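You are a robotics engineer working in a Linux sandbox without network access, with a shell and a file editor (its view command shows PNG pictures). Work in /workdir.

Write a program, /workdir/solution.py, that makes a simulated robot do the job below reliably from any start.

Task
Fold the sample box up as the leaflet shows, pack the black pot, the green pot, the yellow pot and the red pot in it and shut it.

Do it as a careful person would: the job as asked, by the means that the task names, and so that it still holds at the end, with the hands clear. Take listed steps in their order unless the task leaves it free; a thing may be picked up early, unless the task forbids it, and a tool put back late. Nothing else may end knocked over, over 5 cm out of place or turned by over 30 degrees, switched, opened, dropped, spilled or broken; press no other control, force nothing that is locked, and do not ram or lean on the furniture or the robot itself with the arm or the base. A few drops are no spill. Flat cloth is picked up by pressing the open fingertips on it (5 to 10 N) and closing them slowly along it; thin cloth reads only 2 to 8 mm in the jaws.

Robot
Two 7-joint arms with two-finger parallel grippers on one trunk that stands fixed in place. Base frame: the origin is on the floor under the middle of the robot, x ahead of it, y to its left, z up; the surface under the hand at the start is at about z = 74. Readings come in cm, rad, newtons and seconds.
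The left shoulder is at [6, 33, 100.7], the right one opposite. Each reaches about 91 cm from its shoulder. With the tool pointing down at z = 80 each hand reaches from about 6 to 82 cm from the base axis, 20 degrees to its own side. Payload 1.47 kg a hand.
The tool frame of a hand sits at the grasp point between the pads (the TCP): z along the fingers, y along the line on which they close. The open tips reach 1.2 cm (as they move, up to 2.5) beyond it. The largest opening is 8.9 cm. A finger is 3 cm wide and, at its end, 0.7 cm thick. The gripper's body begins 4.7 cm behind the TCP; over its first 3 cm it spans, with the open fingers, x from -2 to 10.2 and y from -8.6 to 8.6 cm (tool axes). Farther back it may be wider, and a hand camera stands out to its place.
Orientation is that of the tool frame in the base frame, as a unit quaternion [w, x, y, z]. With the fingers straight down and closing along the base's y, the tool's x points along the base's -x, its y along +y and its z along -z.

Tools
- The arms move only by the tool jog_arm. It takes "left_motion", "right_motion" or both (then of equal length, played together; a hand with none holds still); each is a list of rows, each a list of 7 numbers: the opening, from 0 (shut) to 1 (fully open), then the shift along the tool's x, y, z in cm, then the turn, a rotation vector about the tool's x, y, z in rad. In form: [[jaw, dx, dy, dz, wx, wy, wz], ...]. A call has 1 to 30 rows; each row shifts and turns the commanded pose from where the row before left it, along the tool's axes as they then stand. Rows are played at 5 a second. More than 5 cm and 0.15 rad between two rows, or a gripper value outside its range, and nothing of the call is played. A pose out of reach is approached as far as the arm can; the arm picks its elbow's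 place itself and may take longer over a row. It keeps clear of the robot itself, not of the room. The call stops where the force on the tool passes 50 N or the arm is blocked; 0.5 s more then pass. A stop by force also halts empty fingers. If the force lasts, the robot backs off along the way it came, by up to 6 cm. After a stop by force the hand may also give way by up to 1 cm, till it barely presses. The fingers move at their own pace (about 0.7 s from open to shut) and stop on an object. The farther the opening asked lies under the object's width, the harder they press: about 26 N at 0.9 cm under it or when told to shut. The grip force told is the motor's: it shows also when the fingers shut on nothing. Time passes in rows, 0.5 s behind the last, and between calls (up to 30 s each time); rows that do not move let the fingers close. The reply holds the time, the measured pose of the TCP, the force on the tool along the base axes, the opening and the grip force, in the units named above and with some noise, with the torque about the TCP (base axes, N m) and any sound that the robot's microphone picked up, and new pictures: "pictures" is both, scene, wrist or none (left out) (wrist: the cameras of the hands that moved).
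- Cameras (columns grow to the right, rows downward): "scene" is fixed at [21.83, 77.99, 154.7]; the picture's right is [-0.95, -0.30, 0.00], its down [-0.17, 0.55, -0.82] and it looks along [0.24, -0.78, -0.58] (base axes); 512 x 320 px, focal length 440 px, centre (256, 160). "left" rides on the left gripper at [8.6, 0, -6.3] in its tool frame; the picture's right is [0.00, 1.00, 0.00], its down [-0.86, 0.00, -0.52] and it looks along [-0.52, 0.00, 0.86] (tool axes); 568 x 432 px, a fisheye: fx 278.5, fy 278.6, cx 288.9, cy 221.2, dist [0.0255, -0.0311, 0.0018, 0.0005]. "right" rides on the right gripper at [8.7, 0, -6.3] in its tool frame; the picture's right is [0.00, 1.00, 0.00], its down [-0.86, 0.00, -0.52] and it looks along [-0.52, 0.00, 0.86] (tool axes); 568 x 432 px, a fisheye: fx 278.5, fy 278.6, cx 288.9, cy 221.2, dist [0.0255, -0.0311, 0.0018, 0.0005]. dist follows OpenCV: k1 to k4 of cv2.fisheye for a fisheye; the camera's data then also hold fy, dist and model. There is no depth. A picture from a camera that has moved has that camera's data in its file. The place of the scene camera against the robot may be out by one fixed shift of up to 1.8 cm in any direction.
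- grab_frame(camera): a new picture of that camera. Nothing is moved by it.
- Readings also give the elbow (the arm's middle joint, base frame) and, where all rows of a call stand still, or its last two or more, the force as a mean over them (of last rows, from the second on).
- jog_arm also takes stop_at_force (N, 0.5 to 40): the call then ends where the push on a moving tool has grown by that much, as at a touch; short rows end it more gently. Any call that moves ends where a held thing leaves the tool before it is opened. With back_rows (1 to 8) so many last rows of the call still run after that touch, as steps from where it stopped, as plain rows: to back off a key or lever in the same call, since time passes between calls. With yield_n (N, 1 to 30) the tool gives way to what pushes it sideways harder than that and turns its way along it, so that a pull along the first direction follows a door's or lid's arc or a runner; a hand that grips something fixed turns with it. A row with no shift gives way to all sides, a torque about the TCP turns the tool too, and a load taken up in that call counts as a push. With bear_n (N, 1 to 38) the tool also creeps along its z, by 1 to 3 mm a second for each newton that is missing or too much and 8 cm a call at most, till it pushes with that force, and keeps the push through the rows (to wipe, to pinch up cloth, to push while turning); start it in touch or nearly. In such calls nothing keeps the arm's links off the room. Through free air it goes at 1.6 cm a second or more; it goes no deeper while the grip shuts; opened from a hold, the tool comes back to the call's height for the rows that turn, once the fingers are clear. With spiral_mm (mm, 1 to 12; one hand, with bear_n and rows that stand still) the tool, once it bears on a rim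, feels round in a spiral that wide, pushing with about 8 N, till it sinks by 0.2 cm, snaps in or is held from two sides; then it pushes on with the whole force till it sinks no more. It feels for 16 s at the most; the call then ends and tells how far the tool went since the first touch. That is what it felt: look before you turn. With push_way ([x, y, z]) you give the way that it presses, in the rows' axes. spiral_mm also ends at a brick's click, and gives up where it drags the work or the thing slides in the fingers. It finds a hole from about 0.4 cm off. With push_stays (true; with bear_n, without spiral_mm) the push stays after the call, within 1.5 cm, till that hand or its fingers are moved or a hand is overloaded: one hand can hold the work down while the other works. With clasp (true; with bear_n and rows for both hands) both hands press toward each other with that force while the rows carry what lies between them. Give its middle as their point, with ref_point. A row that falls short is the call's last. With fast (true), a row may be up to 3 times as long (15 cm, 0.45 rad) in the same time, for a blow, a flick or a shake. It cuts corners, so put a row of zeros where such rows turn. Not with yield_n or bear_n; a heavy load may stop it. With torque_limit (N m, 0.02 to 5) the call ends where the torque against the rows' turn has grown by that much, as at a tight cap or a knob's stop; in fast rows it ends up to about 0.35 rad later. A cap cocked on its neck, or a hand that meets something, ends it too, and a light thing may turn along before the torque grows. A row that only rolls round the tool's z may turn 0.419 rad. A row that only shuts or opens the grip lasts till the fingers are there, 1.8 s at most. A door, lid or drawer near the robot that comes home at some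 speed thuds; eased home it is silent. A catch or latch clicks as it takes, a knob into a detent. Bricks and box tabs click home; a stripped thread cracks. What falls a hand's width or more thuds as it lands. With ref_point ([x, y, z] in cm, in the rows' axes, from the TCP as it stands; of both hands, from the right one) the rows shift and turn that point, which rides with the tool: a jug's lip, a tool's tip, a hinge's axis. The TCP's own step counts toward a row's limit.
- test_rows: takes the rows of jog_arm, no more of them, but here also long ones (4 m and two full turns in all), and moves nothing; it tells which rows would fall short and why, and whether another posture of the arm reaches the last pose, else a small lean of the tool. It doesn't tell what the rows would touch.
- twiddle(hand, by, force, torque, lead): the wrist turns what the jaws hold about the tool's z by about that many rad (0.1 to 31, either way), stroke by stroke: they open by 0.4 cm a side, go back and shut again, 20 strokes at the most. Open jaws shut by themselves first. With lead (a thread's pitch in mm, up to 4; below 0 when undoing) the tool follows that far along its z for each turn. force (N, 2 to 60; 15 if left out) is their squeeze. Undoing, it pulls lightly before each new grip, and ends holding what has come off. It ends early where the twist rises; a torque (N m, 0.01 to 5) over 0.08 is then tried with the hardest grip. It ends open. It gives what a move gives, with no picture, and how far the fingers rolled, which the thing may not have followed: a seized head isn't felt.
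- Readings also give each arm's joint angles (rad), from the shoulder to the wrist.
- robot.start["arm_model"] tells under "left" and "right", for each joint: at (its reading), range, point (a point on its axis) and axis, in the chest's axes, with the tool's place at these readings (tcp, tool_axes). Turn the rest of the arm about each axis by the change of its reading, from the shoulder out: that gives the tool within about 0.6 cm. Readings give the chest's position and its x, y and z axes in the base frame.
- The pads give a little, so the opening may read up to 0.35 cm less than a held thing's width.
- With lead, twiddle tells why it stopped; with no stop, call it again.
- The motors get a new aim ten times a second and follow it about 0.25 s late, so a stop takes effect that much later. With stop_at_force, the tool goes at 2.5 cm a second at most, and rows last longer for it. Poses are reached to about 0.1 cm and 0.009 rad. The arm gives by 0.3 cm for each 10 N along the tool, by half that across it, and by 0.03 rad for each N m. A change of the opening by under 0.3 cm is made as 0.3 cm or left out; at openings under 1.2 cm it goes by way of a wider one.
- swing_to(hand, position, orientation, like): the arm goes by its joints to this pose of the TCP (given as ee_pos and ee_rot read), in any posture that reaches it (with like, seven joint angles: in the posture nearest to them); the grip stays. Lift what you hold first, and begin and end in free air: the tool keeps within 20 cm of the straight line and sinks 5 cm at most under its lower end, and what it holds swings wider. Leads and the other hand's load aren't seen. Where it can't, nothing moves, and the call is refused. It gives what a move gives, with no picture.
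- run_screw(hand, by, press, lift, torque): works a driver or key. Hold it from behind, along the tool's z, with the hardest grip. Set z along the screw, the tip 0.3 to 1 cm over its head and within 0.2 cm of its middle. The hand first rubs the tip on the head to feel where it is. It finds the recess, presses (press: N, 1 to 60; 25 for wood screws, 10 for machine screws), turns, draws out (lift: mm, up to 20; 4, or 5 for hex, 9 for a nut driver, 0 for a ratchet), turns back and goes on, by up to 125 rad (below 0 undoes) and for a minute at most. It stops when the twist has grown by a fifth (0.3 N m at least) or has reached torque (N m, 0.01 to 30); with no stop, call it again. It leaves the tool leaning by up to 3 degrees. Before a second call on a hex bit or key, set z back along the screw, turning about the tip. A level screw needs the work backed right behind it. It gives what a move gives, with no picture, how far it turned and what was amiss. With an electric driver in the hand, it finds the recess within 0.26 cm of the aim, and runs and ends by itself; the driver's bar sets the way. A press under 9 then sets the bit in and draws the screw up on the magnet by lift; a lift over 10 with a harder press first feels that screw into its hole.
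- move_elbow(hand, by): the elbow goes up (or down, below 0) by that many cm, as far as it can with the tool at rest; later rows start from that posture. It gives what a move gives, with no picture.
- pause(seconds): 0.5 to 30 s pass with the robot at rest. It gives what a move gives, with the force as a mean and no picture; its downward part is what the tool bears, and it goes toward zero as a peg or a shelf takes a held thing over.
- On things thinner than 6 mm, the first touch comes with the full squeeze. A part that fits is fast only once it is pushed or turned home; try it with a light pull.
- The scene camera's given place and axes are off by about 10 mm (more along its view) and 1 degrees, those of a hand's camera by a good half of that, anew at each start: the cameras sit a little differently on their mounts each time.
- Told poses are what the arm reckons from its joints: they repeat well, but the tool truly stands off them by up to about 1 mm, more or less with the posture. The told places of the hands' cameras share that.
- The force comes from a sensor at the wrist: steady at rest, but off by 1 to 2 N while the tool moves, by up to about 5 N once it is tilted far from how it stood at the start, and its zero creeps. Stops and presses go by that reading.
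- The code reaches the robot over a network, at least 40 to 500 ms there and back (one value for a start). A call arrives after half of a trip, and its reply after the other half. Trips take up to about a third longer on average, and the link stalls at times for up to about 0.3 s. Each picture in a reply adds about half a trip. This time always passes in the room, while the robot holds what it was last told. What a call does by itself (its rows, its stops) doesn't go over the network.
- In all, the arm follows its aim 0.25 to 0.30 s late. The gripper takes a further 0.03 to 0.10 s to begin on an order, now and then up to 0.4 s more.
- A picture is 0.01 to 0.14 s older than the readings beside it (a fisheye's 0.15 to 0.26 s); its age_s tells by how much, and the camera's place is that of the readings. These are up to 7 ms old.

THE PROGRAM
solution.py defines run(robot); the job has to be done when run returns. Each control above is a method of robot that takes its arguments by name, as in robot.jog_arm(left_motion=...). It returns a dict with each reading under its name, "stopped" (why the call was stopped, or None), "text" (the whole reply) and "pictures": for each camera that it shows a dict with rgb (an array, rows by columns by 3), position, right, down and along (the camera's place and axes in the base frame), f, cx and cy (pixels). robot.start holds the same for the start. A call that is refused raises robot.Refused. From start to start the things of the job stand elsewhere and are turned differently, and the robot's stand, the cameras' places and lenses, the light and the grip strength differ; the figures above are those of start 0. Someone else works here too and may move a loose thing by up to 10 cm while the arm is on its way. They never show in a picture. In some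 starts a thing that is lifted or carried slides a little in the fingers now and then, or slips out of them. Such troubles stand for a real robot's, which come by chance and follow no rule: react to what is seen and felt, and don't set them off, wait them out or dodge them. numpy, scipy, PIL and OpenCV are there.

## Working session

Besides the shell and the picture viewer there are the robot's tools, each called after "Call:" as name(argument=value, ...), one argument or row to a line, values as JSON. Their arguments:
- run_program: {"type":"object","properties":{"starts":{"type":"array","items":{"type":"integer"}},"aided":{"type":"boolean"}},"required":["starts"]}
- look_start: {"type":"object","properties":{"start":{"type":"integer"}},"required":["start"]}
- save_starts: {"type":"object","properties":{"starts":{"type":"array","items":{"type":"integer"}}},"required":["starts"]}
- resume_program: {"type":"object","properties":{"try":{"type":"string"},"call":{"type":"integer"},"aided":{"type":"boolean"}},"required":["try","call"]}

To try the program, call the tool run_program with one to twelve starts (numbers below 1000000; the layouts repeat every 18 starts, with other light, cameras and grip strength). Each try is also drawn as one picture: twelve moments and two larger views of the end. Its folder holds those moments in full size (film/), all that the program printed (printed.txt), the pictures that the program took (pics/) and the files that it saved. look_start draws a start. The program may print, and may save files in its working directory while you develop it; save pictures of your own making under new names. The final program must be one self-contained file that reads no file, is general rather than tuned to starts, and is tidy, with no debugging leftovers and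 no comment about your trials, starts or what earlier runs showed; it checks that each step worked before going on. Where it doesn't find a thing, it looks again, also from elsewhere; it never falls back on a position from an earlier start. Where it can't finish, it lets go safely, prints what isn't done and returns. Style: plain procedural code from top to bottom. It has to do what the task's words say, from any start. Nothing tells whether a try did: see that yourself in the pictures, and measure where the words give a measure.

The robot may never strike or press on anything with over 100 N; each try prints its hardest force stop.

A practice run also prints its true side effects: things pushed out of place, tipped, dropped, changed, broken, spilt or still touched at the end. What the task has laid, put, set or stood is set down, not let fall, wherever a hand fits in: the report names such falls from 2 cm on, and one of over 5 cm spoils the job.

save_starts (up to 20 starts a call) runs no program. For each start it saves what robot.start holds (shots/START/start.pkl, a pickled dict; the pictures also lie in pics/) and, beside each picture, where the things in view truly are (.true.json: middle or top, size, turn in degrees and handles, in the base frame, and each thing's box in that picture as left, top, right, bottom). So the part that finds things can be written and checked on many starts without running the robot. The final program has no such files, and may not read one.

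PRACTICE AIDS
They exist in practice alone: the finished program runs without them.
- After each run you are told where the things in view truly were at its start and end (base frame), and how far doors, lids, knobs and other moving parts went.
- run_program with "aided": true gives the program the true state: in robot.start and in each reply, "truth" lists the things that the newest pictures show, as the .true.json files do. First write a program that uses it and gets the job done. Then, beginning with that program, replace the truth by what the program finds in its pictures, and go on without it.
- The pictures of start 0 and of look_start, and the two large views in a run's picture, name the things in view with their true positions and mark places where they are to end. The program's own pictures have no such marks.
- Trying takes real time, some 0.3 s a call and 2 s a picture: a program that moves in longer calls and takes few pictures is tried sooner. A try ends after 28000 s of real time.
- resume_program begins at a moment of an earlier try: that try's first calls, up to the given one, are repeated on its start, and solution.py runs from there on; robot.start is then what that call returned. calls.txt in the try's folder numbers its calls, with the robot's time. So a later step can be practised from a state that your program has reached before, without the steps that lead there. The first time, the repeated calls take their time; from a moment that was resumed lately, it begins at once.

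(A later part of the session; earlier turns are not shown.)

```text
truly, at the start (base frame, cm): sample box middle [44.5, -11.1, 74.1], turned 153.0 degrees; black pot middle [51.6, 14.6, 75.2], turned -137.0 degrees; sample box inside top [44.4, -11.2, 74.3], turned 153.0 degrees; green pot middle [66.6, -2.3, 75.2], turned 9.0 degrees; yellow pot middle [47.0, 28.6, 75.2], turned 152.0 degrees; red pot middle [65.7, -13.6, 75.2], turned 30.0 degrees; sample box right back ear middle [30.0, -16.3, 74.1], turned to 0.0 degrees (shut 90.0, open 0.0); sample box back wall middle [39.5, -21.1, 74.1], turned to -0.0 degrees (shut 90.0, open 0.0); sample box right side middle [34.9, -6.3, 74.1], turned to -0.0 degrees (shut 90.0, open 0.0); sample box inner wall middle [52.1, 4.1, 74.1], turned to -0.0 degrees (shut 90.0, open 0.0); sample box right front ear middle [40.0, 3.8, 74.1], turned to -0.0 degrees (shut 90.0, open 0.0); sample box wall top middle [50.8, 1.5, 74.1], turned to -0.0 degrees (shut 90.0, open 0.0); sample box right lid wing middle [25.9, -26.6, 74.1], turned to 0.0 degrees (shut 90.0, open 0.0); sample box lid middle [34.7, -30.7, 74.1], turned to 0.0 degrees (shut 90.0, open 0.0); sample box left back ear middle [49.1, -25.9, 74.1], turned to 0.0 degrees (shut 90.0, open 0.0); sample box front wall middle [49.6, -1.0, 74.1], turned to -0.0 degrees (shut 90.0, open 0.0)
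truly, at the end (base frame, cm): sample box inside top [39.5, 6.1, 74.3], turned -179.0 degrees; sample box wall top middle [39.3, 14.6, 79.3], turned to 89.1 degrees (shut 90.0, open 0.0); sample box front wall middle [39.3, 15.0, 76.7], turned to 89.4 degrees (shut 90.0, open 0.0); sample box inner wall middle [39.3, 14.2, 76.7], turned to 90.1 degrees (shut 90.0, open 0.0); sample box lid flap middle [39.3, 13.8, 76.5], turned to 85.1 degrees (shut 90.0, open 0.0); sample box lid middle [39.5, 5.6, 78.9], turned to 94.6 degrees (shut 90.0, open 0.0); sample box right lid wing middle [31.9, 5.7, 76.9], turned to 94.7 degrees (shut 90.0, open 0.0); sample box right side middle [31.3, 6.1, 76.7], turned to 89.7 degrees (shut 90.0, open 0.0); sample box left lid wing middle [47.0, 5.9, 76.9], turned to 93.5 degrees (shut 90.0, open 0.0); sample box left side middle [47.6, 6.4, 76.7], turned to 89.7 degrees (shut 90.0, open 0.0); sample box back wall middle [39.6, -2.5, 76.7], turned to 87.7 degrees (shut 90.0, open 0.0)
truly, parts that move: sample box right back ear turns from 90 (shut) to 0 (open) degrees: 0 at the start, -24.8 to 162.7 on the way, 91 at the end; sample box back wall turns from 90 (shut) to 0 (open) degrees: -0 at the start, -1.2 to 90.5 on the way, 87.7 at the end; sample box right side turns from 90 (shut) to 0 (open) degrees: -0 at the start, -0.1 to 145.1 on the way, 89.7 at the end; sample box inner wall turns from 90 (shut) to 0 (open) degrees: -0 at the start, -0 to 133.9 on the way, 90.1 at the end; sample box right front ear turns from 90 (shut) to 0 (open) degrees: -0 at the start, -24.8 to 162.4 on the way, 89.6 at the end; sample box wall top turns from 90 (shut) to 0 (open) degrees: -0 at the start, -0 to 91.2 on the way, 89.1 at the end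; sample box right lid wing turns from 90 (shut) to 0 (open) degrees: 0 at the start, -0.1 to 164.2 on the way, 94.7 at the end; sample box lid turns from 90 (shut) to 0 (open) degrees: 0 at the start, -0.8 to 94.6 on the way, 94.6 at the end
fold_front: a move was stopped (stopped in row 4 (left hand): the force on the tool passed its limit at 50 N (the readings are from after the stop); the commanded pose is now the measured one)
fold_front: a move was stopped (stopped in row 4 (left hand): the held thing left the tool; the commanded pose is now the measured one)
pack_pot: the green pot was not caught
The box is folded, packed and shut.

start 55: the program ran to its end; ended at 1176 s after 477 calls; force stops 0; side effects: none; picture: runs/069_start55/film.png
truly, at the start (base frame, cm): sample box middle [34.7, -13.6, 74.1], turned -6.0 degrees; black pot middle [54.8, -4.4, 75.2], turned -26.0 degrees; sample box inside top [34.8, -13.5, 74.3], turned -6.0 degrees; green pot middle [50.2, 19.9, 75.2], turned 35.0 degrees; yellow pot middle [55.1, 7.9, 75.2], turned -29.0 degrees; red pot middle [54.4, -12.2, 75.2], turned 117.0 degrees; sample box lid middle [37.0, 8.2, 74.1], turned to 0.0 degrees (shut 90.0, open 0.0); sample box right side middle [45.4, -14.7, 74.1], turned to -0.0 degrees (shut 90.0, open 0.0); sample box lid flap middle [38.0, 18.4, 74.1], turned to 0.0 degrees (shut 90.0, open 0.0); sample box right front ear middle [44.3, -25.9, 74.1], turned to -0.0 degrees (shut 90.0, open 0.0); sample box right lid wing middle [46.6, 7.5, 74.1], turned to 0.0 degrees (shut 90.0, open 0.0); sample box left lid wing middle [27.4, 9.5, 74.1], turned to 0.0 degrees (shut 90.0, open 0.0); sample box front wall middle [33.6, -24.8, 74.1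], turned to -0.0 degrees (shut 90.0, open 0.0); sample box back wall middle [35.9, -2.5, 74.1], turned to -0.0 degrees (shut 90.0, open 0.0); sample box wall top middle [33.3, -27.7, 74.1], turned to -0.0 degrees (shut 90.0, open 0.0); sample box right back ear middle [46.5, -3.6, 74.1], turned to 0.0 degrees (shut 90.0, open 0.0)
truly, at the end (base frame, cm): sample box inside top [39.0, -7.7, 74.3], turned 0.0 degrees; sample box wall top middle [39.0, -16.2, 79.3], turned to 87.3 degrees (shut 90.0, open 0.0); sample box front wall middle [39.0, -16.5, 76.7], turned to 89.4 degrees (shut 90.0, open 0.0); sample box inner wall middle [39.0, -15.8, 76.8], turned to 91.9 degrees (shut 90.0, open 0.0); sample box lid flap middle [39.0, -15.4, 76.5], turned to 85.1 degrees (shut 90.0, open 0.0); sample box lid middle [39.0, -7.2, 78.9], turned to 94.6 degrees (shut 90.0, open 0.0); sample box left lid wing middle [31.5, -7.4, 76.9], turned to 95.1 degrees (shut 90.0, open 0.0); sample box left side middle [30.9, -7.9, 76.7], turned to 89.7 degrees (shut 90.0, open 0.0); sample box right lid wing middle [46.6, -7.4, 76.9], turned to 93.1 degrees (shut 90.0, open 0.0); sample box right side middle [47.2, -7.9, 76.7], turned to 89.7 degrees (shut 90.0, open 0.0); sample box back wall middle [39.0, 0.9, 76.7], turned to 87.7 degrees (shut 90.0, open 0.0); sample box leaflet middle [71.0, 1.9, 87.3], turned -91.0 degrees
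truly, parts that move: sample box lid turns from 90 (shut) to 0 (open) degrees: 0 at the start, -0.3 to 94.6 on the way, 94.6 at the end; sample box right side turns from 90 (shut) to 0 (open) degrees: -0 at the start, -0 to 145.6 on the way, 89.7 at the end; sample box lid flap turns from 90 (shut) to 0 (open) degrees: 0 at the start, 0 to 122.6 on the way, 85.1 at the end; sample box right front ear turns from 90 (shut) to 0 (open) degrees: -0 at the start, -26.2 to 163.6 on the way, 89.6 at the end; sample box right lid wing turns from 90 (shut) to 0 (open) degrees: 0 at the start, 0 to 161.9 on the way, 93.1 at the end; sample box left lid wing turns from 90 (shut) to 0 (open) degrees: 0 at the start, -0.1 to 165 on the way, 95.1 at the end; sample box front wall turns from 90 (shut) to 0 (open) degrees: -0 at the start, -0.2 to 90.6 on the way, 89.4 at the end; sample box back wall turns from 90 (shut) to 0 (open) degrees: -0 at the start, -0.8 to 90.5 on the way, 87.7 at the end
The box is folded, packed and shut.

start 58: the program ran to its end; ended at 841 s after 339 calls; force stops 0; side effects: none; picture: runs/069_start58/film.png
truly, at the start (base frame, cm): sample box middle [39.1, -7.7, 74.1], turned -4.0 degrees; black pot middle [57.5, 8.1, 75.2], turned -38.0 degrees; sample box inside top [39.1, -7.5, 74.3], turned -4.0 degrees; green pot middle [49.9, -28.2, 75.2], turned -153.0 degrees; yellow pot middle [56.9, -6.9, 75.2], turned -82.0 degrees; red pot middle [57.3, -14.6, 75.2], turned -52.0 degrees; sample box right front ear middle [49.0, -19.7, 74.1], turned to -0.0 degrees (shut 90.0, open 0.0); sample box inner wall middle [37.9, -24.6, 74.1], turned to -0.0 degrees (shut 90.0, open 0.0); sample box wall top middle [38.1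, -21.8, 74.1], turned to -0.0 degrees (shut 90.0, open 0.0); sample box front wall middle [38.3, -18.9, 74.1], turned to -0.0 degrees (shut 90.0, open 0.0); sample box lid middle [40.7, 14.2, 74.1], turned to 0.0 degrees (shut 90.0, open 0.0); sample box right lid wing middle [50.4, 13.8, 74.1], turned to 0.0 degrees (shut 90.0, open 0.0); sample box back wall middle [39.9, 3.5, 74.1], turned to -0.0 degrees (shut 90.0, open 0.0); sample box right back ear middle [50.6, 2.7, 74.1], turned to 0.0 degrees (shut 90.0, open 0.0); sample box right side middle [49.8, -8.5, 74.1], turned to -0.0 degrees (shut 90.0, open 0.0); sample box lid flap middle [41.4, 24.4, 74.1], turned to 0.0 degrees (shut 90.0, open 0.0)
truly, at the end (base frame, cm): sample box middle [39.3, -7.7, 74.2], turned -5.0 degrees; black pot middle [57.5, 8.1, 75.2], turned -38.0 degrees; sample box inside top [39.3, -7.6, 74.3], turned -5.0 degrees; green pot middle [49.9, -28.2, 75.2], turned -153.0 degrees; yellow pot middle [56.6, -32.0, 75.2], turned -82.0 degrees; red pot middle [56.7, -21.0, 75.2], turned -52.0 degrees; sample box wall top middle [38.6, -16.1, 79.3], turned to 86.4 degrees (shut 90.0, open 0.0); sample box left front ear middle [33.4, -15.6, 76.8], turned to 89.6 degrees (shut 90.0, open 0.0); sample box left lid wing middle [33.7, 15.1, 76.1], turned to 94.7 degrees (shut 90.0, open 0.0); sample box front wall middle [38.6, -16.4, 76.7], turned to 89.4 degrees (shut 90.0, open 0.0); sample box inner wall middle [38.7, -15.7, 76.8], turned to 92.8 degrees (shut 90.0, open 0.0); sample box left side middle [31.2, -7.0, 76.7], turned to 89.0 degrees (shut 90.0, open 0.0); sample box right front ear middle [43.9, -16.5, 76.8], turned to 89.6 degrees (shut 90.0, open 0.0); sample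 box left back ear middle [34.7, 0.9, 76.8], turned to 92.7 degrees (shut 90.0, open 0.0); sample box lid middle [41.2, 14.1, 74.1], turned to 0.1 degrees (shut 90.0, open 0.0); sample box back wall middle [40.3, 3.5, 74.2], turned to -0.2 degrees (shut 90.0, open 0.0)
truly, parts that move: sample box right front ear turns from 90 (shut) to 0 (open) degrees: -0 at the start, -26.8 to 161.8 on the way, 89.6 at the end; sample box inner wall turns from 90 (shut) to 0 (open) degrees: -0 at the start, -0 to 133.4 on the way, 92.8 at the end; sample box wall top turns from 90 (shut) to 0 (open) degrees: -0 at the start, -0 to 88.3 on the way, 86.4 at the end; sample box front wall turns from 90 (shut) to 0 (open) degrees: -0 at the start, -0.2 to 90.6 on the way, 89.4 at the end; sample box lid turns from 90 (shut) to 0 (open) degrees: 0 at the start, -0.3 to 0.2 on the way, 0.1 at the end; sample box right lid wing turns from 90 (shut) to 0 (open) degrees: 0 at the start, 0 to 13.6 on the way, 9.1 at the end; sample box back wall turns from 90 (shut) to 0 (open) degrees: -0 at the start, -0.7 to 0.4 on the way, -0.2 at the end; sample box right back ear turns from 90 (shut) to 0 (open) degrees: 0 at the start, -26.8 to 161.4 on the way, 90.1 at the end
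fold_wing: the panel's edge was not felt
fold_wing: the panel's edge was not felt
fold_wing: the panel's edge was not felt
fold_wing: the panel's edge was not felt
fold_wing: the panel's edge was not felt
Gave up: could not fold the far wing
Not done: fold lid, pack pots, shut box

start 62: the program ran to its end; ended at 1027 s after 376 calls; force stops 0; side effects: none; picture: runs/069_start62/film.png
truly, at the start (base frame, cm): sample box middle [53.3, -1.5, 74.1], turned -5.0 degrees; black pot middle [71.9, 27.8, 75.2], turned 73.0 degrees; sample box inside top [53.3, -1.4, 74.3], turned -5.0 degrees; green pot middle [72.4, 18.6, 75.2], turned 83.0 degrees; yellow pot middle [70.5, 11.5, 75.2], turned -153.0 degrees; red pot middle [72.0, -6.2, 75.2], turned 126.0 degrees; sample box left front ear middle [41.7, -11.8, 74.1], turned to -0.0 degrees (shut 90.0, open 0.0); sample box inner wall middle [51.8, -18.4, 74.1], turned to -0.0 degrees (shut 90.0, open 0.0); sample box wall top middle [52.1, -15.6, 74.1], turned to -0.0 degrees (shut 90.0, open 0.0); sample box front wall middle [52.3, -12.7, 74.1], turned to -0.0 degrees (shut 90.0, open 0.0); sample box left side middle [42.6, -0.6, 74.1], turned to -0.0 degrees (shut 90.0, open 0.0); sample box right front ear middle [63.0, -13.7, 74.1], turned to -0.0 degrees (shut 90.0, open 0.0); sample box left lid wing middle [45.5, 21.5, 74.1], turned to 0.0 degrees (shut 90.0, open 0.0); sample box right side middle [64.0, -2.4, 74.1], turned to -0.0 degrees (shut 90.0, open 0.0); sample box left back ear middle [43.6, 10.5, 74.1], turned to 0.0 degrees (shut 90.0, open 0.0); sample box lid middle [55.2, 20.3, 74.1], turned to 0.0 degrees (shut 90.0, open 0.0)
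truly, at the end (base frame, cm): sample box inside top [49.3, -5.9, 74.3], turned -1.0 degrees; sample box wall top middle [49.2, -14.5, 79.3], turned to 88.2 degrees (shut 90.0, open 0.0); sample box front wall middle [49.2, -14.8, 76.7], turned to 89.4 degrees (shut 90.0, open 0.0); sample box inner wall middle [49.2, -14.1, 76.8], turned to 91.0 degrees (shut 90.0, open 0.0); sample box lid flap middle [49.2, -13.6, 76.5], turned to 85.2 degrees (shut 90.0, open 0.0); sample box lid middle [49.3, -5.4, 78.9], turned to 94.6 degrees (shut 90.0, open 0.0); sample box left lid wing middle [41.8, -5.5, 76.9], turned to 95.3 degrees (shut 90.0, open 0.0); sample box left side middle [41.2, -6.0, 76.7], turned to 89.7 degrees (shut 90.0, open 0.0); sample box right lid wing middle [56.9, -5.8, 76.9], turned to 94.1 degrees (shut 90.0, open 0.0); sample box right side middle [57.5, -6.3, 76.7], turned to 89.7 degrees (shut 90.0, open 0.0); sample box back wall middle [49.5, 2.6, 76.7], turned to 87.7 degrees (shut 90.0, open 0.0)
truly, parts that move: sample box left front ear turns from 90 (shut) to 0 (open) degrees: -0 at the start, -21.1 to 162.8 on the way, 89.6 at the end; sample box inner wall turns from 90 (shut) to 0 (open) degrees: -0 at the start, -0 to 130.3 on the way, 91 at the end; sample box wall top turns from 90 (shut) to 0 (open) degrees: -0 at the start, -0 to 90.2 on the way, 88.2 at the end; sample box front wall turns from 90 (shut) to 0 (open) degrees: -0 at the start, -0.2 to 90.5 on the way, 89.4 at the end; sample box left side turns from 90 (shut) to 0 (open) degrees: -0 at the start, -0.1 to 143.7 on the way, 89.7 at the end; sample box right front ear turns from 90 (shut) to 0 (open) degrees: -0 at the start, -26.4 to 162.6 on the way, 89.6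 at the end; sample box left lid wing turns from 90 (shut) to 0 (open) degrees: 0 at the start, -0.1 to 164.7 on the way, 95.3 at the end; sample box right side turns from 90 (shut) to 0 (open) degrees: -0 at the start, -0 to 145.6 on the way, 89.7 at the end
fold_wing: the panel's edge was not felt
The box is folded, packed and shut.

start 64: the program ran to its end; ended at 900 s after 339 calls; force stops 0; side effects: none; picture: runs/069_start64/film.png
truly, at the start (base frame, cm): sample box middle [44.6, 6.8, 74.1], turned -15.0 degrees; black pot middle [67.5, 26.3, 75.2], turned -176.0 degrees; sample box inside top [44.7, 7.0, 74.3], turned -15.0 degrees; green pot middle [66.8, 17.1, 75.2], turned -130.0 degrees; yellow pot middle [66.2, -0.7, 75.2], turned 104.0 degrees; red pot middle [65.8, -12.4, 75.2], turned 87.0 degrees; sample box inner wall middle [40.2, -9.5, 74.1], turned to -0.0 degrees (shut 90.0, open 0.0); sample box left lid wing middle [41.1, 30.8, 74.1], turned to 0.0 degrees (shut 90.0, open 0.0); sample box left back ear middle [37.2, 20.4, 74.1], turned to 0.0 degrees (shut 90.0, open 0.0); sample box wall top middle [41.0, -6.8, 74.1], turned to -0.0 degrees (shut 90.0, open 0.0); sample box front wall middle [41.7, -4.0, 74.1], turned to -0.0 degrees (shut 90.0, open 0.0); sample box right front ear middle [52.0, -6.8, 74.1], turned to -0.0 degrees (shut 90.0, open 0.0); sample box lid middle [50.4, 28.0, 74.1], turned to 0.0 degrees (shut 90.0, open 0.0); sample box back wall middle [47.6, 17.7, 74.1], turned to -0.0 degrees (shut 90.0, open 0.0); sample box left side middle [34.3, 9.6, 74.1], turned to -0.0 degrees (shut 90.0, open 0.0); sample box left front ear middle [31.4, -1.2, 74.1], turned to -0.0 degrees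 (shut 90.0, open 0.0)
truly, at the end (base frame, cm): sample box inside top [44.2, -5.9, 74.3], turned -1.0 degrees; sample box wall top middle [44.2, -14.4, 79.3], turned to 87.6 degrees (shut 90.0, open 0.0); sample box front wall middle [44.2, -14.7, 76.7], turned to 89.4 degrees (shut 90.0, open 0.0); sample box inner wall middle [44.2, -14.0, 76.8], turned to 91.6 degrees (shut 90.0, open 0.0); sample box lid flap middle [44.2, -13.6, 76.5], turned to 85.5 degrees (shut 90.0, open 0.0); sample box lid middle [44.2, -5.4, 78.9], turned to 94.3 degrees (shut 90.0, open 0.0); sample box left lid wing middle [36.6, -5.5, 76.9], turned to 92.2 degrees (shut 90.0, open 0.0); sample box left side middle [36.1, -6.0, 76.7], turned to 89.7 degrees (shut 90.0, open 0.0); sample box right lid wing middle [51.8, -5.7, 76.9], turned to 94.2 degrees (shut 90.0, open 0.0); sample box right side middle [52.4, -6.1, 76.7], turned to 89.6 degrees (shut 90.0, open 0.0); sample box back wall middle [44.3, 2.7, 76.7], turned to 87.9 degrees (shut 90.0, open 0.0)
truly, parts that move: sample box inner wall turns from 90 (shut) to 0 (open) degrees: -0 at the start, -0 to 130.6 on the way, 91.6 at the end; sample box left lid wing turns from 90 (shut) to 0 (open) degrees: 0 at the start, -0.1 to 159.8 on the way, 92.2 at the end; sample box left back ear turns from 90 (shut) to 0 (open) degrees: 0 at the start, -21.2 to 163.8 on the way, 91.3 at the end; sample box wall top turns from 90 (shut) to 0 (open) degrees: -0 at the start, -0 to 89.3 on the way, 87.6 at the end; sample box front wall turns from 90 (shut) to 0 (open) degrees: -0 at the start, -0.2 to 90.5 on the way, 89.4 at the end; sample box right front ear turns from 90 (shut) to 0 (open) degrees: -0 at the start, -25 to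 164.1 on the way, 89.6 at the end; sample box lid turns from 90 (shut) to 0 (open) degrees: 0 at the start, -0.6 to 94.3 on the way, 94.3 at the end; sample box back wall turns from 90 (shut) to 0 (open) degrees: -0 at the start, -1 to 90.5 on the way, 87.9 at the end
The box is folded, packed and shut.

start 65: the program ran to its end; ended at 1062 s after 382 calls; force stops 0; side effects: none; picture: runs/069_start65/film.png
truly, at the start (base frame, cm): sample box middle [42.7, -3.5, 74.1], turned 27.0 degrees; black pot middle [63.3, -2.4, 75.2], turned 151.0 degrees; sample box inside top [42.6, -3.3, 74.3], turned 27.0 degrees; green pot middle [56.6, 14.0, 75.2], turned 57.0 degrees; yellow pot middle [59.6, 5.0, 75.2], turned 19.0 degrees; red pot middle [56.8, -26.5, 75.2], turned -71.0 degrees; sample box right back ear middle [47.2, 11.3, 74.1], turned to 0.0 degrees (shut 90.0, open 0.0); sample box right lid wing middle [41.3, 20.8, 74.1], turned to 0.0 degrees (shut 90.0, open 0.0); sample box back wall middle [37.6, 6.6, 74.1], turned to -0.0 degrees (shut 90.0, open 0.0); sample box lid middle [32.8, 16.1, 74.1], turned to 0.0 degrees (shut 90.0, open 0.0); sample box right side middle [52.2, 1.4, 74.1], turned to -0.0 degrees (shut 90.0, open 0.0); sample box left back ear middle [28.1, 1.7, 74.1], turned to 0.0 degrees (shut 90.0, open 0.0); sample box lid flap middle [28.2, 25.3, 74.1], turned to 0.0 degrees (shut 90.0, open 0.0); sample box left lid wing middle [24.0, 12.1, 74.1], turned to 0.0 degrees (shut 90.0, open 0.0); sample box left front ear middle [38.2, -18.3, 74.1], turned to -0.0 degrees (shut 90.0, open 0.0); sample box wall top middle [49.0, -16.1, 74.1], turned to -0.0 degrees (shut 90.0, open 0.0)
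truly, at the end (base frame, cm): sample box inside top [39.0, -5.6, 74.3], turned 0.0 degrees; sample box wall top middle [38.9, -14.1, 79.3], turned to 88.4 degrees (shut 90.0, open 0.0); sample box front wall middle [38.9, -14.4, 76.7], turned to 89.4 degrees (shut 90.0, open 0.0); sample box inner wall middle [38.9, -13.7, 76.8], turned to 90.8 degrees (shut 90.0, open 0.0); sample box lid flap middle [38.9, -13.3, 76.5], turned to 85.1 degrees (shut 90.0, open 0.0); sample box lid middle [39.0, -5.0, 78.9], turned to 94.6 degrees (shut 90.0, open 0.0); sample box left lid wing middle [31.5, -5.2, 76.9], turned to 95.2 degrees (shut 90.0, open 0.0); sample box left side middle [30.8, -5.7, 76.7], turned to 89.7 degrees (shut 90.0, open 0.0); sample box right lid wing middle [46.5, -5.4, 76.9], turned to 95.5 degrees (shut 90.0, open 0.0); sample box right side middle [47.2, -5.8, 76.7], turned to 89.7 degrees (shut 90.0, open 0.0); sample box back wall middle [39.1, 3.0, 76.7], turned to 87.7 degrees (shut 90.0, open 0.0)
truly, parts that move: sample box right back ear turns from 90 (shut) to 0 (open) degrees: 0 at the start, -21.4 to 158.7 on the way, 90 at the end; sample box right lid wing turns from 90 (shut) to 0 (open) degrees: 0 at the start, -0.1 to 165.3 on the way, 95.5 at the end; sample box back wall turns from 90 (shut) to 0 (open) degrees: -0 at the start, -1.1 to 90.5 on the way, 87.7 at the end; sample box lid turns from 90 (shut) to 0 (open) degrees: 0 at the start, -0.4 to 94.6 on the way, 94.6 at the end; sample box right side turns from 90 (shut) to 0 (open) degrees: -0 at the start, -0 to 143.8 on the way, 89.7 at the end; sample box left back ear turns from 90 (shut) to 0 (open) degrees: 0 at the start, -25.1 to 166.5 on the way, 90 at the end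; sample box lid flap turns from 90 (shut) to 0 (open) degrees: 0 at the start, 0 to 120.6 on the way, 85.1 at the end; sample box left lid wing turns from 90 (shut) to 0 (open) degrees: 0 at the start, -0.1 to 164.6 on the way, 95.2 at the end
The box is folded, packed and shut.

start 68: the program ran to its end; ended at 968 s after 367 calls; force stops 0; side effects: none; picture: runs/069_start68/film.png
truly, at the start (base frame, cm): sample box middle [50.5, -0.4, 74.1], turned 39.0 degrees; black pot middle [69.9, 11.7, 75.2], turned -139.0 degrees; sample box inside top [50.4, -0.3, 74.3], turned 39.0 degrees; green pot middle [70.6, 4.1, 75.2], turned 155.0 degrees; yellow pot middle [74.0, -8.3, 75.2], turned 20.0 degrees; red pot middle [71.5, -14.5, 75.2], turned -86.0 degrees; sample box right lid wing middle [44.1, 23.0, 74.1], turned to 0.0 degrees (shut 90.0, open 0.0); sample box right back ear middle [51.8, 15.0, 74.1], turned to 0.0 degrees (shut 90.0, open 0.0); sample box lid middle [36.7, 16.7, 74.1], turned to -0.0 degrees (shut 90.0, open 0.0); sample box back wall middle [43.4, 8.4, 74.1], turned to -0.0 degrees (shut 90.0, open 0.0); sample box left front ear middle [49.2, -15.9, 74.1], turned to -0.0 degrees (shut 90.0, open 0.0); sample box left side middle [42.1, -7.1, 74.1], turned to 0.0 degrees (shut 90.0, open 0.0); sample box lid flap middle [30.3, 24.7, 74.1], turned to -0.0 degrees (shut 90.0, open 0.0); sample box right side middle [58.8, 6.3, 74.1], turned to -0.0 degrees (shut 90.0, open 0.0); sample box front wall middle [57.5, -9.1, 74.1], turned to -0.0 degrees (shut 90.0, open 0.0); sample box left lid wing middle [29.0, 10.9, 74.1], turned to 0.0 degrees (shut 90.0, open 0.0)
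truly, at the end (base frame, cm): sample box inside top [49.0, -5.6, 74.3], turned 0.0 degrees; sample box wall top middle [49.0, -14.1, 79.3], turned to 88.2 degrees (shut 90.0, open 0.0); sample box front wall middle [49.0, -14.4, 76.7], turned to 89.4 degrees (shut 90.0, open 0.0); sample box inner wall middle [49.0, -13.7, 76.8], turned to 91.0 degrees (shut 90.0, open 0.0); sample box lid flap middle [49.0, -13.2, 76.5], turned to 85.1 degrees (shut 90.0, open 0.0); sample box lid middle [49.0, -5.0, 78.9], turned to 94.6 degrees (shut 90.0, open 0.0); sample box left lid wing middle [41.4, -5.3, 76.9], turned to 91.9 degrees (shut 90.0, open 0.0); sample box left side middle [40.8, -5.8, 76.7], turned to 89.7 degrees (shut 90.0, open 0.0); sample box right lid wing middle [56.6, -5.3, 76.9], turned to 93.6 degrees (shut 90.0, open 0.0); sample box right side middle [57.2, -5.7, 76.7], turned to 89.7 degrees (shut 90.0, open 0.0); sample box back wall middle [49.0, 3.0, 76.7], turned to 87.7 degrees (shut 90.0, open 0.0)
truly, parts that move: sample box right lid wing turns from 90 (shut) to 0 (open) degrees: 0 at the start, 0 to 162.7 on the way, 93.6 at the end; sample box right back ear turns from 90 (shut) to 0 (open) degrees: 0 at the start, -22.1 to 163.3 on the way, 91.2 at the end; sample box lid turns from 90 (shut) to 0 (open) degrees: -0 at the start, -0.3 to 94.6 on the way, 94.6 at the end; sample box back wall turns from 90 (shut) to 0 (open) degrees: -0 at the start, -1 to 90.5 on the way, 87.7 at the end; sample box left front ear turns from 90 (shut) to 0 (open) degrees: -0 at the start, -22.2 to 161.7 on the way, 89.6 at the end; sample box left side turns from 90 (shut) to 0 (open) degrees: 0 at the start, -0.1 to 144.1 on the way, 89.7 at the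 end; sample box lid flap turns from 90 (shut) to 0 (open) degrees: -0 at the start, -0 to 122.5 on the way, 85.1 at the end; sample box right side turns from 90 (shut) to 0 (open) degrees: -0 at the start, -0 to 144.1 on the way, 89.7 at the end
pack_pot: a move was stopped (stopped in row 5 (left hand): the force on the tool changed by as much as was asked; the commanded pose now lies on the row's line, as far along as the tool got)
The box is folded, packed and shut.

start 69: the program ran to its end; ended at 901 s after 354 calls; force stops 0; side effects: none; picture: runs/069_start69/film.png
truly, at the start (base frame, cm): sample box middle [36.5, 7.3, 74.1], turned -9.0 degrees; black pot middle [56.6, 15.7, 75.2], turned -123.0 degrees; sample box inside top [36.6, 7.5, 74.3], turned -9.0 degrees; green pot middle [62.5, 5.8, 75.2], turned 178.0 degrees; yellow pot middle [63.5, 27.3, 75.2], turned 17.0 degrees; red pot middle [59.7, -6.1, 75.2], turned 116.0 degrees; sample box right front ear middle [45.3, -5.5, 74.1], turned to -0.0 degrees (shut 90.0, open 0.0); sample box inner wall middle [33.8, -9.4, 74.1], turned to -0.0 degrees (shut 90.0, open 0.0); sample box wall top middle [34.3, -6.6, 74.1], turned to -0.0 degrees (shut 90.0, open 0.0); sample box front wall middle [34.7, -3.8, 74.1], turned to -0.0 degrees (shut 90.0, open 0.0); sample box back wall middle [38.3, 18.4, 74.1], turned to -0.0 degrees (shut 90.0, open 0.0); sample box lid middle [40.1, 29.0, 74.1], turned to 0.0 degrees (shut 90.0, open 0.0); sample box right lid wing middle [49.7, 27.7, 74.1], turned to 0.0 degrees (shut 90.0, open 0.0); sample box right back ear middle [48.9, 16.6, 74.1], turned to 0.0 degrees (shut 90.0, open 0.0); sample box right side middle [47.1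, 5.6, 74.1], turned to -0.0 degrees (shut 90.0, open 0.0); sample box left lid wing middle [30.6, 30.8, 74.1], turned to 0.0 degrees (shut 90.0, open 0.0)
truly, at the end (base frame, cm): sample box inside top [39.6, -3.8, 74.3], turned 0.0 degrees; sample box wall top middle [39.6, -12.3, 79.3], turned to 87.6 degrees (shut 90.0, open 0.0); sample box front wall middle [39.6, -12.7, 76.7], turned to 89.4 degrees (shut 90.0, open 0.0); sample box inner wall middle [39.6, -11.9, 76.8], turned to 91.6 degrees (shut 90.0, open 0.0); sample box lid flap middle [39.6, -11.5, 76.5], turned to 85.1 degrees (shut 90.0, open 0.0); sample box lid middle [39.6, -3.3, 78.9], turned to 94.6 degrees (shut 90.0, open 0.0); sample box left side middle [31.4, -4.0, 76.7], turned to 89.7 degrees (shut 90.0, open 0.0); sample box right lid wing middle [47.2, -3.5, 76.9], turned to 92.9 degrees (shut 90.0, open 0.0); sample box right side middle [47.8, -4.0, 76.7], turned to 89.7 degrees (shut 90.0, open 0.0); sample box back wall middle [39.6, 4.8, 76.7], turned to 87.7 degrees (shut 90.0, open 0.0)
truly, parts that move: sample box right front ear turns from 90 (shut) to 0 (open) degrees: -0 at the start, -27.9 to 164.4 on the way, 89.6 at the end; sample box inner wall turns from 90 (shut) to 0 (open) degrees: -0 at the start, -0 to 131 on the way, 91.6 at the end; sample box wall top turns from 90 (shut) to 0 (open) degrees: -0 at the start, -0 to 89.5 on the way, 87.6 at the end; sample box front wall turns from 90 (shut) to 0 (open) degrees: -0 at the start, -0 to 90.5 on the way, 89.4 at the end; sample box back wall turns from 90 (shut) to 0 (open) degrees: -0 at the start, -1 to 90.5 on the way, 87.7 at the end; sample box lid turns from 90 (shut) to 0 (open) degrees: 0 at the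 start, -0.7 to 94.6 on the way, 94.6 at the end; sample box right lid wing turns from 90 (shut) to 0 (open) degrees: 0 at the start, 0 to 161.6 on the way, 92.9 at the end; sample box right back ear turns from 90 (shut) to 0 (open) degrees: 0 at the start, -27.9 to 162.8 on the way, 90.9 at the end
pack_pot: the green pot was not caught
The box is folded, packed and shut.

start 74: the program ran to its end; ended at 871 s after 367 calls; force stops 0; side effects: none; picture: runs/069_start74/film.png
truly, at the start (base frame, cm): sample box middle [46.2, -13.4, 74.1], turned 0.0 degrees; black pot middle [69.9, -6.7, 75.2], turned -136.0 degrees; sample box inside top [46.2, -13.3, 74.3], turned 0.0 degrees; green pot middle [63.2, -4.7, 75.2], turned 101.0 degrees; yellow pot middle [64.3, -19.2, 75.2], turned -63.0 degrees; red pot middle [73.7, -26.8, 75.2], turned -101.0 degrees; sample box lid middle [46.3, 8.5, 74.1], turned to 0.0 degrees (shut 90.0, open 0.0); sample box left lid wing middle [36.6, 8.9, 74.1], turned to 0.0 degrees (shut 90.0, open 0.0); sample box lid flap middle [46.3, 18.7, 74.1], turned to 0.0 degrees (shut 90.0, open 0.0); sample box right lid wing middle [56.0, 8.8, 74.1], turned to 0.0 degrees (shut 90.0, open 0.0); sample box back wall middle [46.3, -2.2, 74.1], turned to -0.0 degrees (shut 90.0, open 0.0); sample box left back ear middle [35.6, -2.2, 74.1], turned to 0.0 degrees (shut 90.0, open 0.0); sample box left front ear middle [35.5, -24.7, 74.1], turned to -0.0 degrees (shut 90.0, open 0.0); sample box right back ear middle [57.0, -2.3, 74.1], turned to 0.0 degrees (shut 90.0, open 0.0); sample box front wall middle [46.2, -24.7, 74.1], turned to -0.0 degrees (shut 90.0, open 0.0); sample box wall top middle [46.2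, -27.5, 74.1], turned to -0.0 degrees (shut 90.0, open 0.0)
truly, at the end (base frame, cm): sample box inside top [49.2, -5.8, 74.3], turned 0.0 degrees; sample box wall top middle [49.2, -14.4, 79.3], turned to 87.8 degrees (shut 90.0, open 0.0); sample box front wall middle [49.2, -14.7, 76.7], turned to 89.4 degrees (shut 90.0, open 0.0); sample box inner wall middle [49.2, -14.0, 76.8], turned to 91.4 degrees (shut 90.0, open 0.0); sample box lid flap middle [49.2, -13.5, 76.5], turned to 85.1 degrees (shut 90.0, open 0.0); sample box lid middle [49.2, -5.3, 78.9], turned to 94.6 degrees (shut 90.0, open 0.0); sample box left lid wing middle [41.6, -5.5, 76.9], turned to 91.9 degrees (shut 90.0, open 0.0); sample box left side middle [41.0, -6.0, 76.7], turned to 89.7 degrees (shut 90.0, open 0.0); sample box right lid wing middle [56.8, -5.6, 76.9], turned to 94.2 degrees (shut 90.0, open 0.0); sample box right side middle [57.4, -6.0, 76.7], turned to 89.7 degrees (shut 90.0, open 0.0); sample box back wall middle [49.2, 2.8, 76.7], turned to 87.7 degrees (shut 90.0, open 0.0)
truly, parts that move: sample box lid turns from 90 (shut) to 0 (open) degrees: 0 at the start, -0.3 to 94.6 on the way, 94.6 at the end; sample box left lid wing turns from 90 (shut) to 0 (open) degrees: 0 at the start, -0.1 to 159.8 on the way, 91.9 at the end; sample box lid flap turns from 90 (shut) to 0 (open) degrees: 0 at the start, 0 to 122.3 on the way, 85.1 at the end; sample box right lid wing turns from 90 (shut) to 0 (open) degrees: 0 at the start, -0.1 to 164.5 on the way, 94.2 at the end; sample box back wall turns from 90 (shut) to 0 (open) degrees: -0 at the start, -1 to 90.5 on the way, 87.7 at the end; sample box left back ear turns from 90 (shut) to 0 (open) degrees: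 0 at the start, -22.7 to 164.5 on the way, 91.4 at the end; sample box left front ear turns from 90 (shut) to 0 (open) degrees: -0 at the start, -22.7 to 163.6 on the way, 89.6 at the end; sample box right back ear turns from 90 (shut) to 0 (open) degrees: 0 at the start, -27.1 to 162 on the way, 90.1 at the end
The box is folded, packed and shut.
```

```bash
cd /workdir; cat pr.sh; cat ctx.sh; python t18.py 069; G='feel_edge|fold_wing' W=230 ./pr.sh 069 58 | tail -n 75 | head -n 50
```

```text
#!/bin/bash
# pr.sh run start [from] [to]
d=runs/$(printf %03d $1)_start$2
awk -v a=${3:-0} -v b=${4:-99999} '{if ($1 ~ /^[0-9]+$/) n=$1; if (n>=a && n<=b) print}' $d/out.txt | sed -E 's/ q=\[[^]]*\]//g; s/, /,/g; s/## stops so far[^#]*//; s/ w=0.0( |$)/ /g; s/ t=[0-9.]*//' | grep -E "${G:-.}" | cut -c1-${W:-230}
#!/bin/bash
# ctx.sh RUN START pattern before after
f=runs/$(printf %03d $1)_start$2/out.txt
n=$(grep -n "$3" $f | head -1 | cut -d: -f1); sed -n "$((n-${4:-8})),$((n+${5:-2}))p" $f | sed -E 's/ q=\[[^]]*\]//g; s/, /,/g; s/ t=[0-9.]*//; s/ w=0.0( |$)/ /g' | cut -c1-${W:-230}
Fside 12 ok 12 mean [ 0.28  7.73 -0.27 -0.22  0.61 19.62  1.95 17.44 36.44] min [ 0.24  5.5  -0.3  -0.25  0.3  18.5   0.1   4.2  34.5 ] max [ 0.3   9.9  -0.2  -0.18  0.8  21.6   4.2  21.2  38.5 ]
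Fwing 11 ok 11 mean [ 0.3   6.66 -0.28 -0.2   0.73 20.15  1.41 18.25 36.03] min [ 0.24  4.7  -0.3  -0.26  0.6  18.1  -0.1   7.6  34.1 ] max [ 0.37  9.2  -0.26 -0.13  0.9  21.9   4.6  20.5  38.6 ]
Nside 12 ok 12 mean [ 0.28  7.85 -0.27 -0.22 -0.32 20.02  4.05 16.03 36.38] min [ 0.26  5.3  -0.3  -0.26 -0.5  16.5  -0.1   7.8  35.1 ] max [ 0.31 11.9  -0.2  -0.18 -0.1  24.1  11.9  24.3  37.1 ]
Nwing 12 ok 12 mean [ 0.29  8.17 -0.27 -0.22 -0.37 23.09  5.28 26.38 36.65] min [ 0.25  3.3  -0.29 -0.24 -0.4  19.6   0.    7.3  34.5 ] max [ 0.33 12.4  -0.26 -0.19 -0.3  28.7  13.5  31.6  38.6 ]
flap 11 ok 11 mean [ 2.900e-01  7.020e+00 -2.600e-01 -2.200e-01  3.000e-02  1.922e+01
  1.600e+00  1.191e+01  3.636e+01] min [ 0.25  3.9  -0.29 -0.27 -0.   16.8  -0.2   3.2  33.7 ] max [ 0.33 11.1  -0.22 -0.16  0.1  21.8   5.7  21.4  38.6 ]
front 12 ok 12 mean [ 2.900e-01  6.190e+00 -2.800e-01 -2.300e-01 -2.000e-02  1.866e+01
  9.100e-01  1.713e+01  2.840e+01] min [ 0.26  3.   -0.3  -0.28 -0.1  16.6  -0.2   4.2  26.1 ] max [ 0.33 10.5  -0.24 -0.14  0.1  20.2   4.   23.6  31.4 ]./pr.sh: line 3: printf: 069: invalid octal number
awk: fatal: cannot open file `runs/006_start58/out.txt' for reading: No such file or directory
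```

```bash
cd /workdir && G='fold_wing|feel_edge|FIT|TRUE|PRINT' W=200 ./pr.sh 69 58 150 | head -n 75
```

```text
184 work.look.snap TRUE sL=89 eRF=90 eLF=90 eLB=93 fw=89 wt=87 iw=92 box=[39.4,-8.0],-4.0
185 work.look.snap TRUE sL=89 eRF=90 eLF=90 eLB=93 fw=89 wt=87 iw=92 box=[39.4,-8.0],-4.0
   FIT [39.29,-8.1,-4.09] 555 0.98 fw=89 wt=90 iw=98 ns=89 nfe=92 nbe=89 fs=88 ffe=91 fbe=91 0.6s 
191 lift_edge.feel_edge.move | l tip=[-11.86,22.95,0.28] e=[0.2,-0.1,0.2] F=[-3.0,1.5,12.4] 
192 lift_edge.feel_edge.move | l tip=[-14.05,22.91,0.01] e=[0.1,-0.1,-0.1] F=[0.2,0.6,2.1] 
193 lift_edge.feel_edge.move | l tip=[-14.08,22.96,0.14] e=[0.1,-0.0,-0.1] F=[0.0,0.7,0.2] 
194 lift_edge.feel_edge.move | l tip=[-13.31,22.98,0.12] e=[-0.4,0.1,-0.3] F=[-11.9,1.1,4.1] 
195 lift_edge.feel_edge.move | l tip=[-13.33,22.95,0.01] e=[-0.1,-0.0,-0.1] F=[-6.7,0.4,6.6] 
205 work.look.snap TRUE sL=89 eRF=90 eLF=90 eLB=93 fw=89 wt=87 iw=92 wL=95 box=[39.3,-7.9],-5.0
206 work.look.snap TRUE sL=89 eRF=90 eLF=90 eLB=93 fw=89 wt=87 iw=92 wL=95 box=[39.3,-7.9],-5.0
   FIT [39.27,-7.98,-4.61] 550 0.99 fw=89 wt=90 iw=98 ns=89 nw=94 nfe=92 nbe=90 fs=88 ffe=91 fbe=92 0.7s 
211 lift_edge.feel_edge.move | l tip=[11.95,23.02,0.3] e=[0.1,-0.1,0.3] F=[0.9,1.0,5.5] 
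212 lift_edge.feel_edge.move | l tip=[14.13,23.01,0.18] e=[-0.1,0.0,0.0] F=[0.0,0.8,0.4] 
213 lift_edge.feel_edge.move | l tip=[13.14,23.01,0.31] e=[0.2,0.0,0.3] F=[2.7,1.2,5.3] 
214 lift_edge.feel_edge.move | l tip=[14.15,23.0,0.02] e=[-0.0,0.0,-0.0] F=[-0.2,0.3,1.1] 
215 lift_edge.feel_edge.move | l tip=[14.13,22.97,0.14] e=[-0.1,-0.0,-0.0] F=[0.1,0.6,0.5] 
216 lift_edge.feel_edge.move | l tip=[13.12,22.95,0.3] e=[0.2,-0.0,0.3] F=[2.6,1.2,5.1] 
217 lift_edge.feel_edge.move | l tip=[14.14,23.07,0.03] e=[-0.1,0.1,-0.0] F=[0.0,0.7,0.7] 
218 lift_edge.feel_edge.move | l tip=[14.1,23.07,0.16] e=[-0.1,0.1,-0.0] F=[-0.1,0.7,0.4] 
219 lift_edge.feel_edge.move | l tip=[13.12,22.97,0.33] e=[0.2,-0.0,0.3] F=[2.6,1.9,5.1] 
220 lift_edge.feel_edge.move | l tip=[14.13,23.04,0.02] e=[-0.1,0.0,-0.0] F=[0.2,0.6,0.5] 
221 lift_edge.feel_edge.move | l tip=[14.1,23.0,0.19] e=[-0.1,0.0,0.0] F=[0.0,0.7,0.4] 
222 lift_edge.feel_edge.move | l tip=[13.08,23.01,0.3] e=[0.2,0.0,0.3] F=[2.8,0.8,5.1] 
223 lift_edge.feel_edge.move | l tip=[14.11,23.01,0.04] e=[-0.1,0.0,-0.0] F=[-0.0,0.6,0.4] 
224 lift_edge.feel_edge.move | l tip=[14.09,22.97,0.2] e=[-0.1,-0.0,0.0] F=[-0.1,0.5,0.5] 
225 lift_edge.feel_edge.move | l tip=[13.58,23.1,0.32] e=[0.7,0.1,0.3] F=[10.5,0.4,0.4] 
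PRINT fold_wing: the panel's edge was not felt
230 work.look.snap TRUE sL=89 eRF=90 eLF=90 eLB=93 fw=89 wt=87 iw=92 wL=95 box=[39.3,-7.9],-5.0
231 work.look.snap TRUE sL=89 eRF=90 eLF=90 eLB=93 fw=89 wt=87 iw=92 wL=95 box=[39.3,-7.9],-5.0
   FIT [39.27,-7.97,-4.67] 539 1.0 fw=89 wt=90 iw=98 ns=89 nw=94 nfe=92 nbe=90 fs=88 ffe=91 fbe=92 0.7s 
237 lift_edge.feel_edge.move | l tip=[11.94,22.94,0.29] e=[0.1,-0.1,0.3] F=[0.3,0.6,5.9] 
238 lift_edge.feel_edge.move | l tip=[14.16,22.93,0.24] e=[-0.1,-0.1,0.1] F=[0.1,0.6,0.5] 
239 lift_edge.feel_edge.move | l tip=[14.15,22.97,0.1] e=[-0.1,-0.0,0.0] F=[0.1,0.6,0.5] 
240 lift_edge.feel_edge.move | l tip=[13.56,22.99,0.3] e=[0.6,-0.0,0.4] F=[11.2,0.1,0.4] 
241 lift_edge.feel_edge.move | l tip=[14.19,22.92,0.01] e=[-0.0,-0.1,0.1] F=[0.4,0.5,0.9] 
242 lift_edge.feel_edge.move | l tip=[14.2,22.92,0.18] e=[-0.0,-0.1,0.1] F=[0.1,0.7,0.4] 
243 lift_edge.feel_edge.move | l tip=[13.57,23.01,0.33] e=[0.6,0.0,0.4] F=[10.9,0.4,0.5] 
244 lift_edge.feel_edge.move | l tip=[14.16,22.96,0.02] e=[-0.1,-0.0,0.1] F=[0.1,0.7,0.6] 
245 lift_edge.feel_edge.move | l tip=[14.21,22.97,0.18] e=[-0.0,-0.0,0.1] F=[0.2,0.8,0.4] 
246 lift_edge.feel_edge.move | l tip=[13.56,22.98,0.36] e=[0.6,-0.0,0.5] F=[11.2,0.7,0.4] 
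247 lift_edge.feel_edge.move | l tip=[14.23,22.93,0.03] e=[0.0,-0.1,0.1] F=[0.2,0.9,0.7] 
248 lift_edge.feel_edge.move | l tip=[14.19,22.92,0.19] e=[-0.0,-0.1,0.1] F=[0.1,0.7,0.6] 
249 lift_edge.feel_edge.move | l tip=[13.57,23.0,0.34] e=[0.6,0.0,0.4] F=[11.1,0.8,0.7] 
250 lift_edge.feel_edge.move | l tip=[14.18,22.91,0.03] e=[-0.0,-0.1,0.1] F=[0.3,0.8,0.9] 
251 lift_edge.feel_edge.move | l tip=[14.21,22.92,0.2] e=[-0.0,-0.1,0.1] F=[0.3,0.8,0.5] 
252 lift_edge.feel_edge.move | l tip=[13.57,22.99,0.35] e=[0.6,-0.0,0.5] F=[11.0,0.5,0.5] 
PRINT fold_wing: the panel's edge was not felt
257 work.look.snap TRUE sL=89 eRF=90 eLF=90 eLB=93 fw=89 wt=87 iw=92 wL=95 box=[39.3,-7.8],-5.0
258 work.look.snap TRUE sL=89 eRF=90 eLF=90 eLB=93 fw=89 wt=87 iw=92 wL=95 box=[39.3,-7.8],-5.0
   FIT [39.24,-7.93,-4.7] 546 0.99 fw=89 wt=90 iw=98 ns=89 nw=94 nfe=92 nbe=91 fs=88 ffe=91 fbe=92 0.7s 
264 lift_edge.feel_edge.move | l tip=[11.94,23.01,0.25] e=[0.1,-0.0,0.3] F=[0.2,0.8,6.1] 
265 lift_edge.feel_edge.move | l tip=[14.17,22.96,0.08] e=[-0.0,-0.0,-0.0] F=[0.2,0.7,0.5] 
266 lift_edge.feel_edge.move | l tip=[13.57,22.98,0.24] e=[0.6,-0.1,0.3] F=[10.7,-0.1,0.3] 
267 lift_edge.feel_edge.move | l tip=[14.17,22.97,-0.02] e=[-0.0,-0.0,-0.0] F=[0.2,0.7,0.3] 
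268 lift_edge.feel_edge.move | l tip=[14.14,22.96,0.11] e=[-0.1,-0.0,-0.0] F=[0.3,0.7,0.2] 
269 lift_edge.feel_edge.move | l tip=[13.58,22.95,0.25] e=[0.6,-0.1,0.3] F=[11.5,-0.8,0.5] 
270 lift_edge.feel_edge.move | l tip=[14.2,22.99,-0.03] e=[-0.0,-0.0,-0.0] F=[0.3,0.5,0.4] 
271 lift_edge.feel_edge.move | l tip=[14.17,23.0,0.11] e=[-0.0,-0.0,-0.0] F=[0.2,0.6,0.2] 
272 lift_edge.feel_edge.move | l tip=[13.56,23.01,0.26] e=[0.6,-0.0,0.3] F=[11.9,0.3,0.1] 
273 lift_edge.feel_edge.move | l tip=[14.14,23.01,-0.05] e=[-0.1,0.0,-0.0] F=[0.2,0.6,0.5] 
274 lift_edge.feel_edge.move | l tip=[14.1,23.0,0.12] e=[-0.1,0.0,-0.0] F=[0.1,0.6,0.2] 
275 lift_edge.feel_edge.move | l tip=[13.55,23.01,0.28] e=[0.6,-0.0,0.3] F=[12.4,0.6,0.4] 
276 lift_edge.feel_edge.move | l tip=[14.14,22.97,0.01] e=[-0.1,-0.0,-0.0] F=[0.1,0.7,0.3] 
277 lift_edge.feel_edge.move | l tip=[14.1,22.98,0.12] e=[-0.1,-0.0,-0.0] F=[0.1,0.5,0.2] 
278 lift_edge.feel_edge.move | l tip=[13.56,22.99,0.27] e=[0.6,-0.0,0.3] F=[12.8,-0.6,-0.8] 
PRINT fold_wing: the panel's edge was not felt
284 work.look.snap TRUE sL=89 eRF=90 eLF=90 eLB=93 fw=89 wt=87 iw=93 wL=95 box=[39.3,-7.8],-5.0
285 work.look.snap TRUE sL=89 eRF=90 eLF=90 eLB=93 fw=89 wt=87 iw=93 wL=95 box=[39.3,-7.8],-5.0
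   FIT [39.25,-7.91,-4.71] 548 0.98 fw=89 wt=90 iw=98 ns=89 nw=94 nfe=92 nbe=91 fs=88 fw=4 ffe=91 fbe=92 0.9s 
291 lift_edge.feel_edge.move | l tip=[11.92,22.99,0.26] e=[0.1,-0.0,0.3] F=[1.9,-0.7,5.4] 
292 lift_edge.feel_edge.move | l tip=[14.12,23.08,0.12] e=[-0.1,0.1,-0.0] F=[-0.0,0.4,0.2] 
293 lift_edge.feel_edge.move | l tip=[13.51,23.12,0.3] e=[0.6,0.1,0.4] F=[11.7,0.7,0.8] 
294 lift_edge.feel_edge.move | l tip=[14.08,23.04,-0.04] e=[-0.1,0.0,-0.0] F=[0.5,0.3,0.7] 
295 lift_edge.feel_edge.move | l tip=[14.13,23.08,0.1] e=[-0.1,0.1,-0.1] F=[-0.0,0.5,0.2] 
296 lift_edge.feel_edge.move | l tip=[13.5,23.1,0.35] e=[0.5,0.1,0.4] F=[11.8,0.3,0.3] 
```

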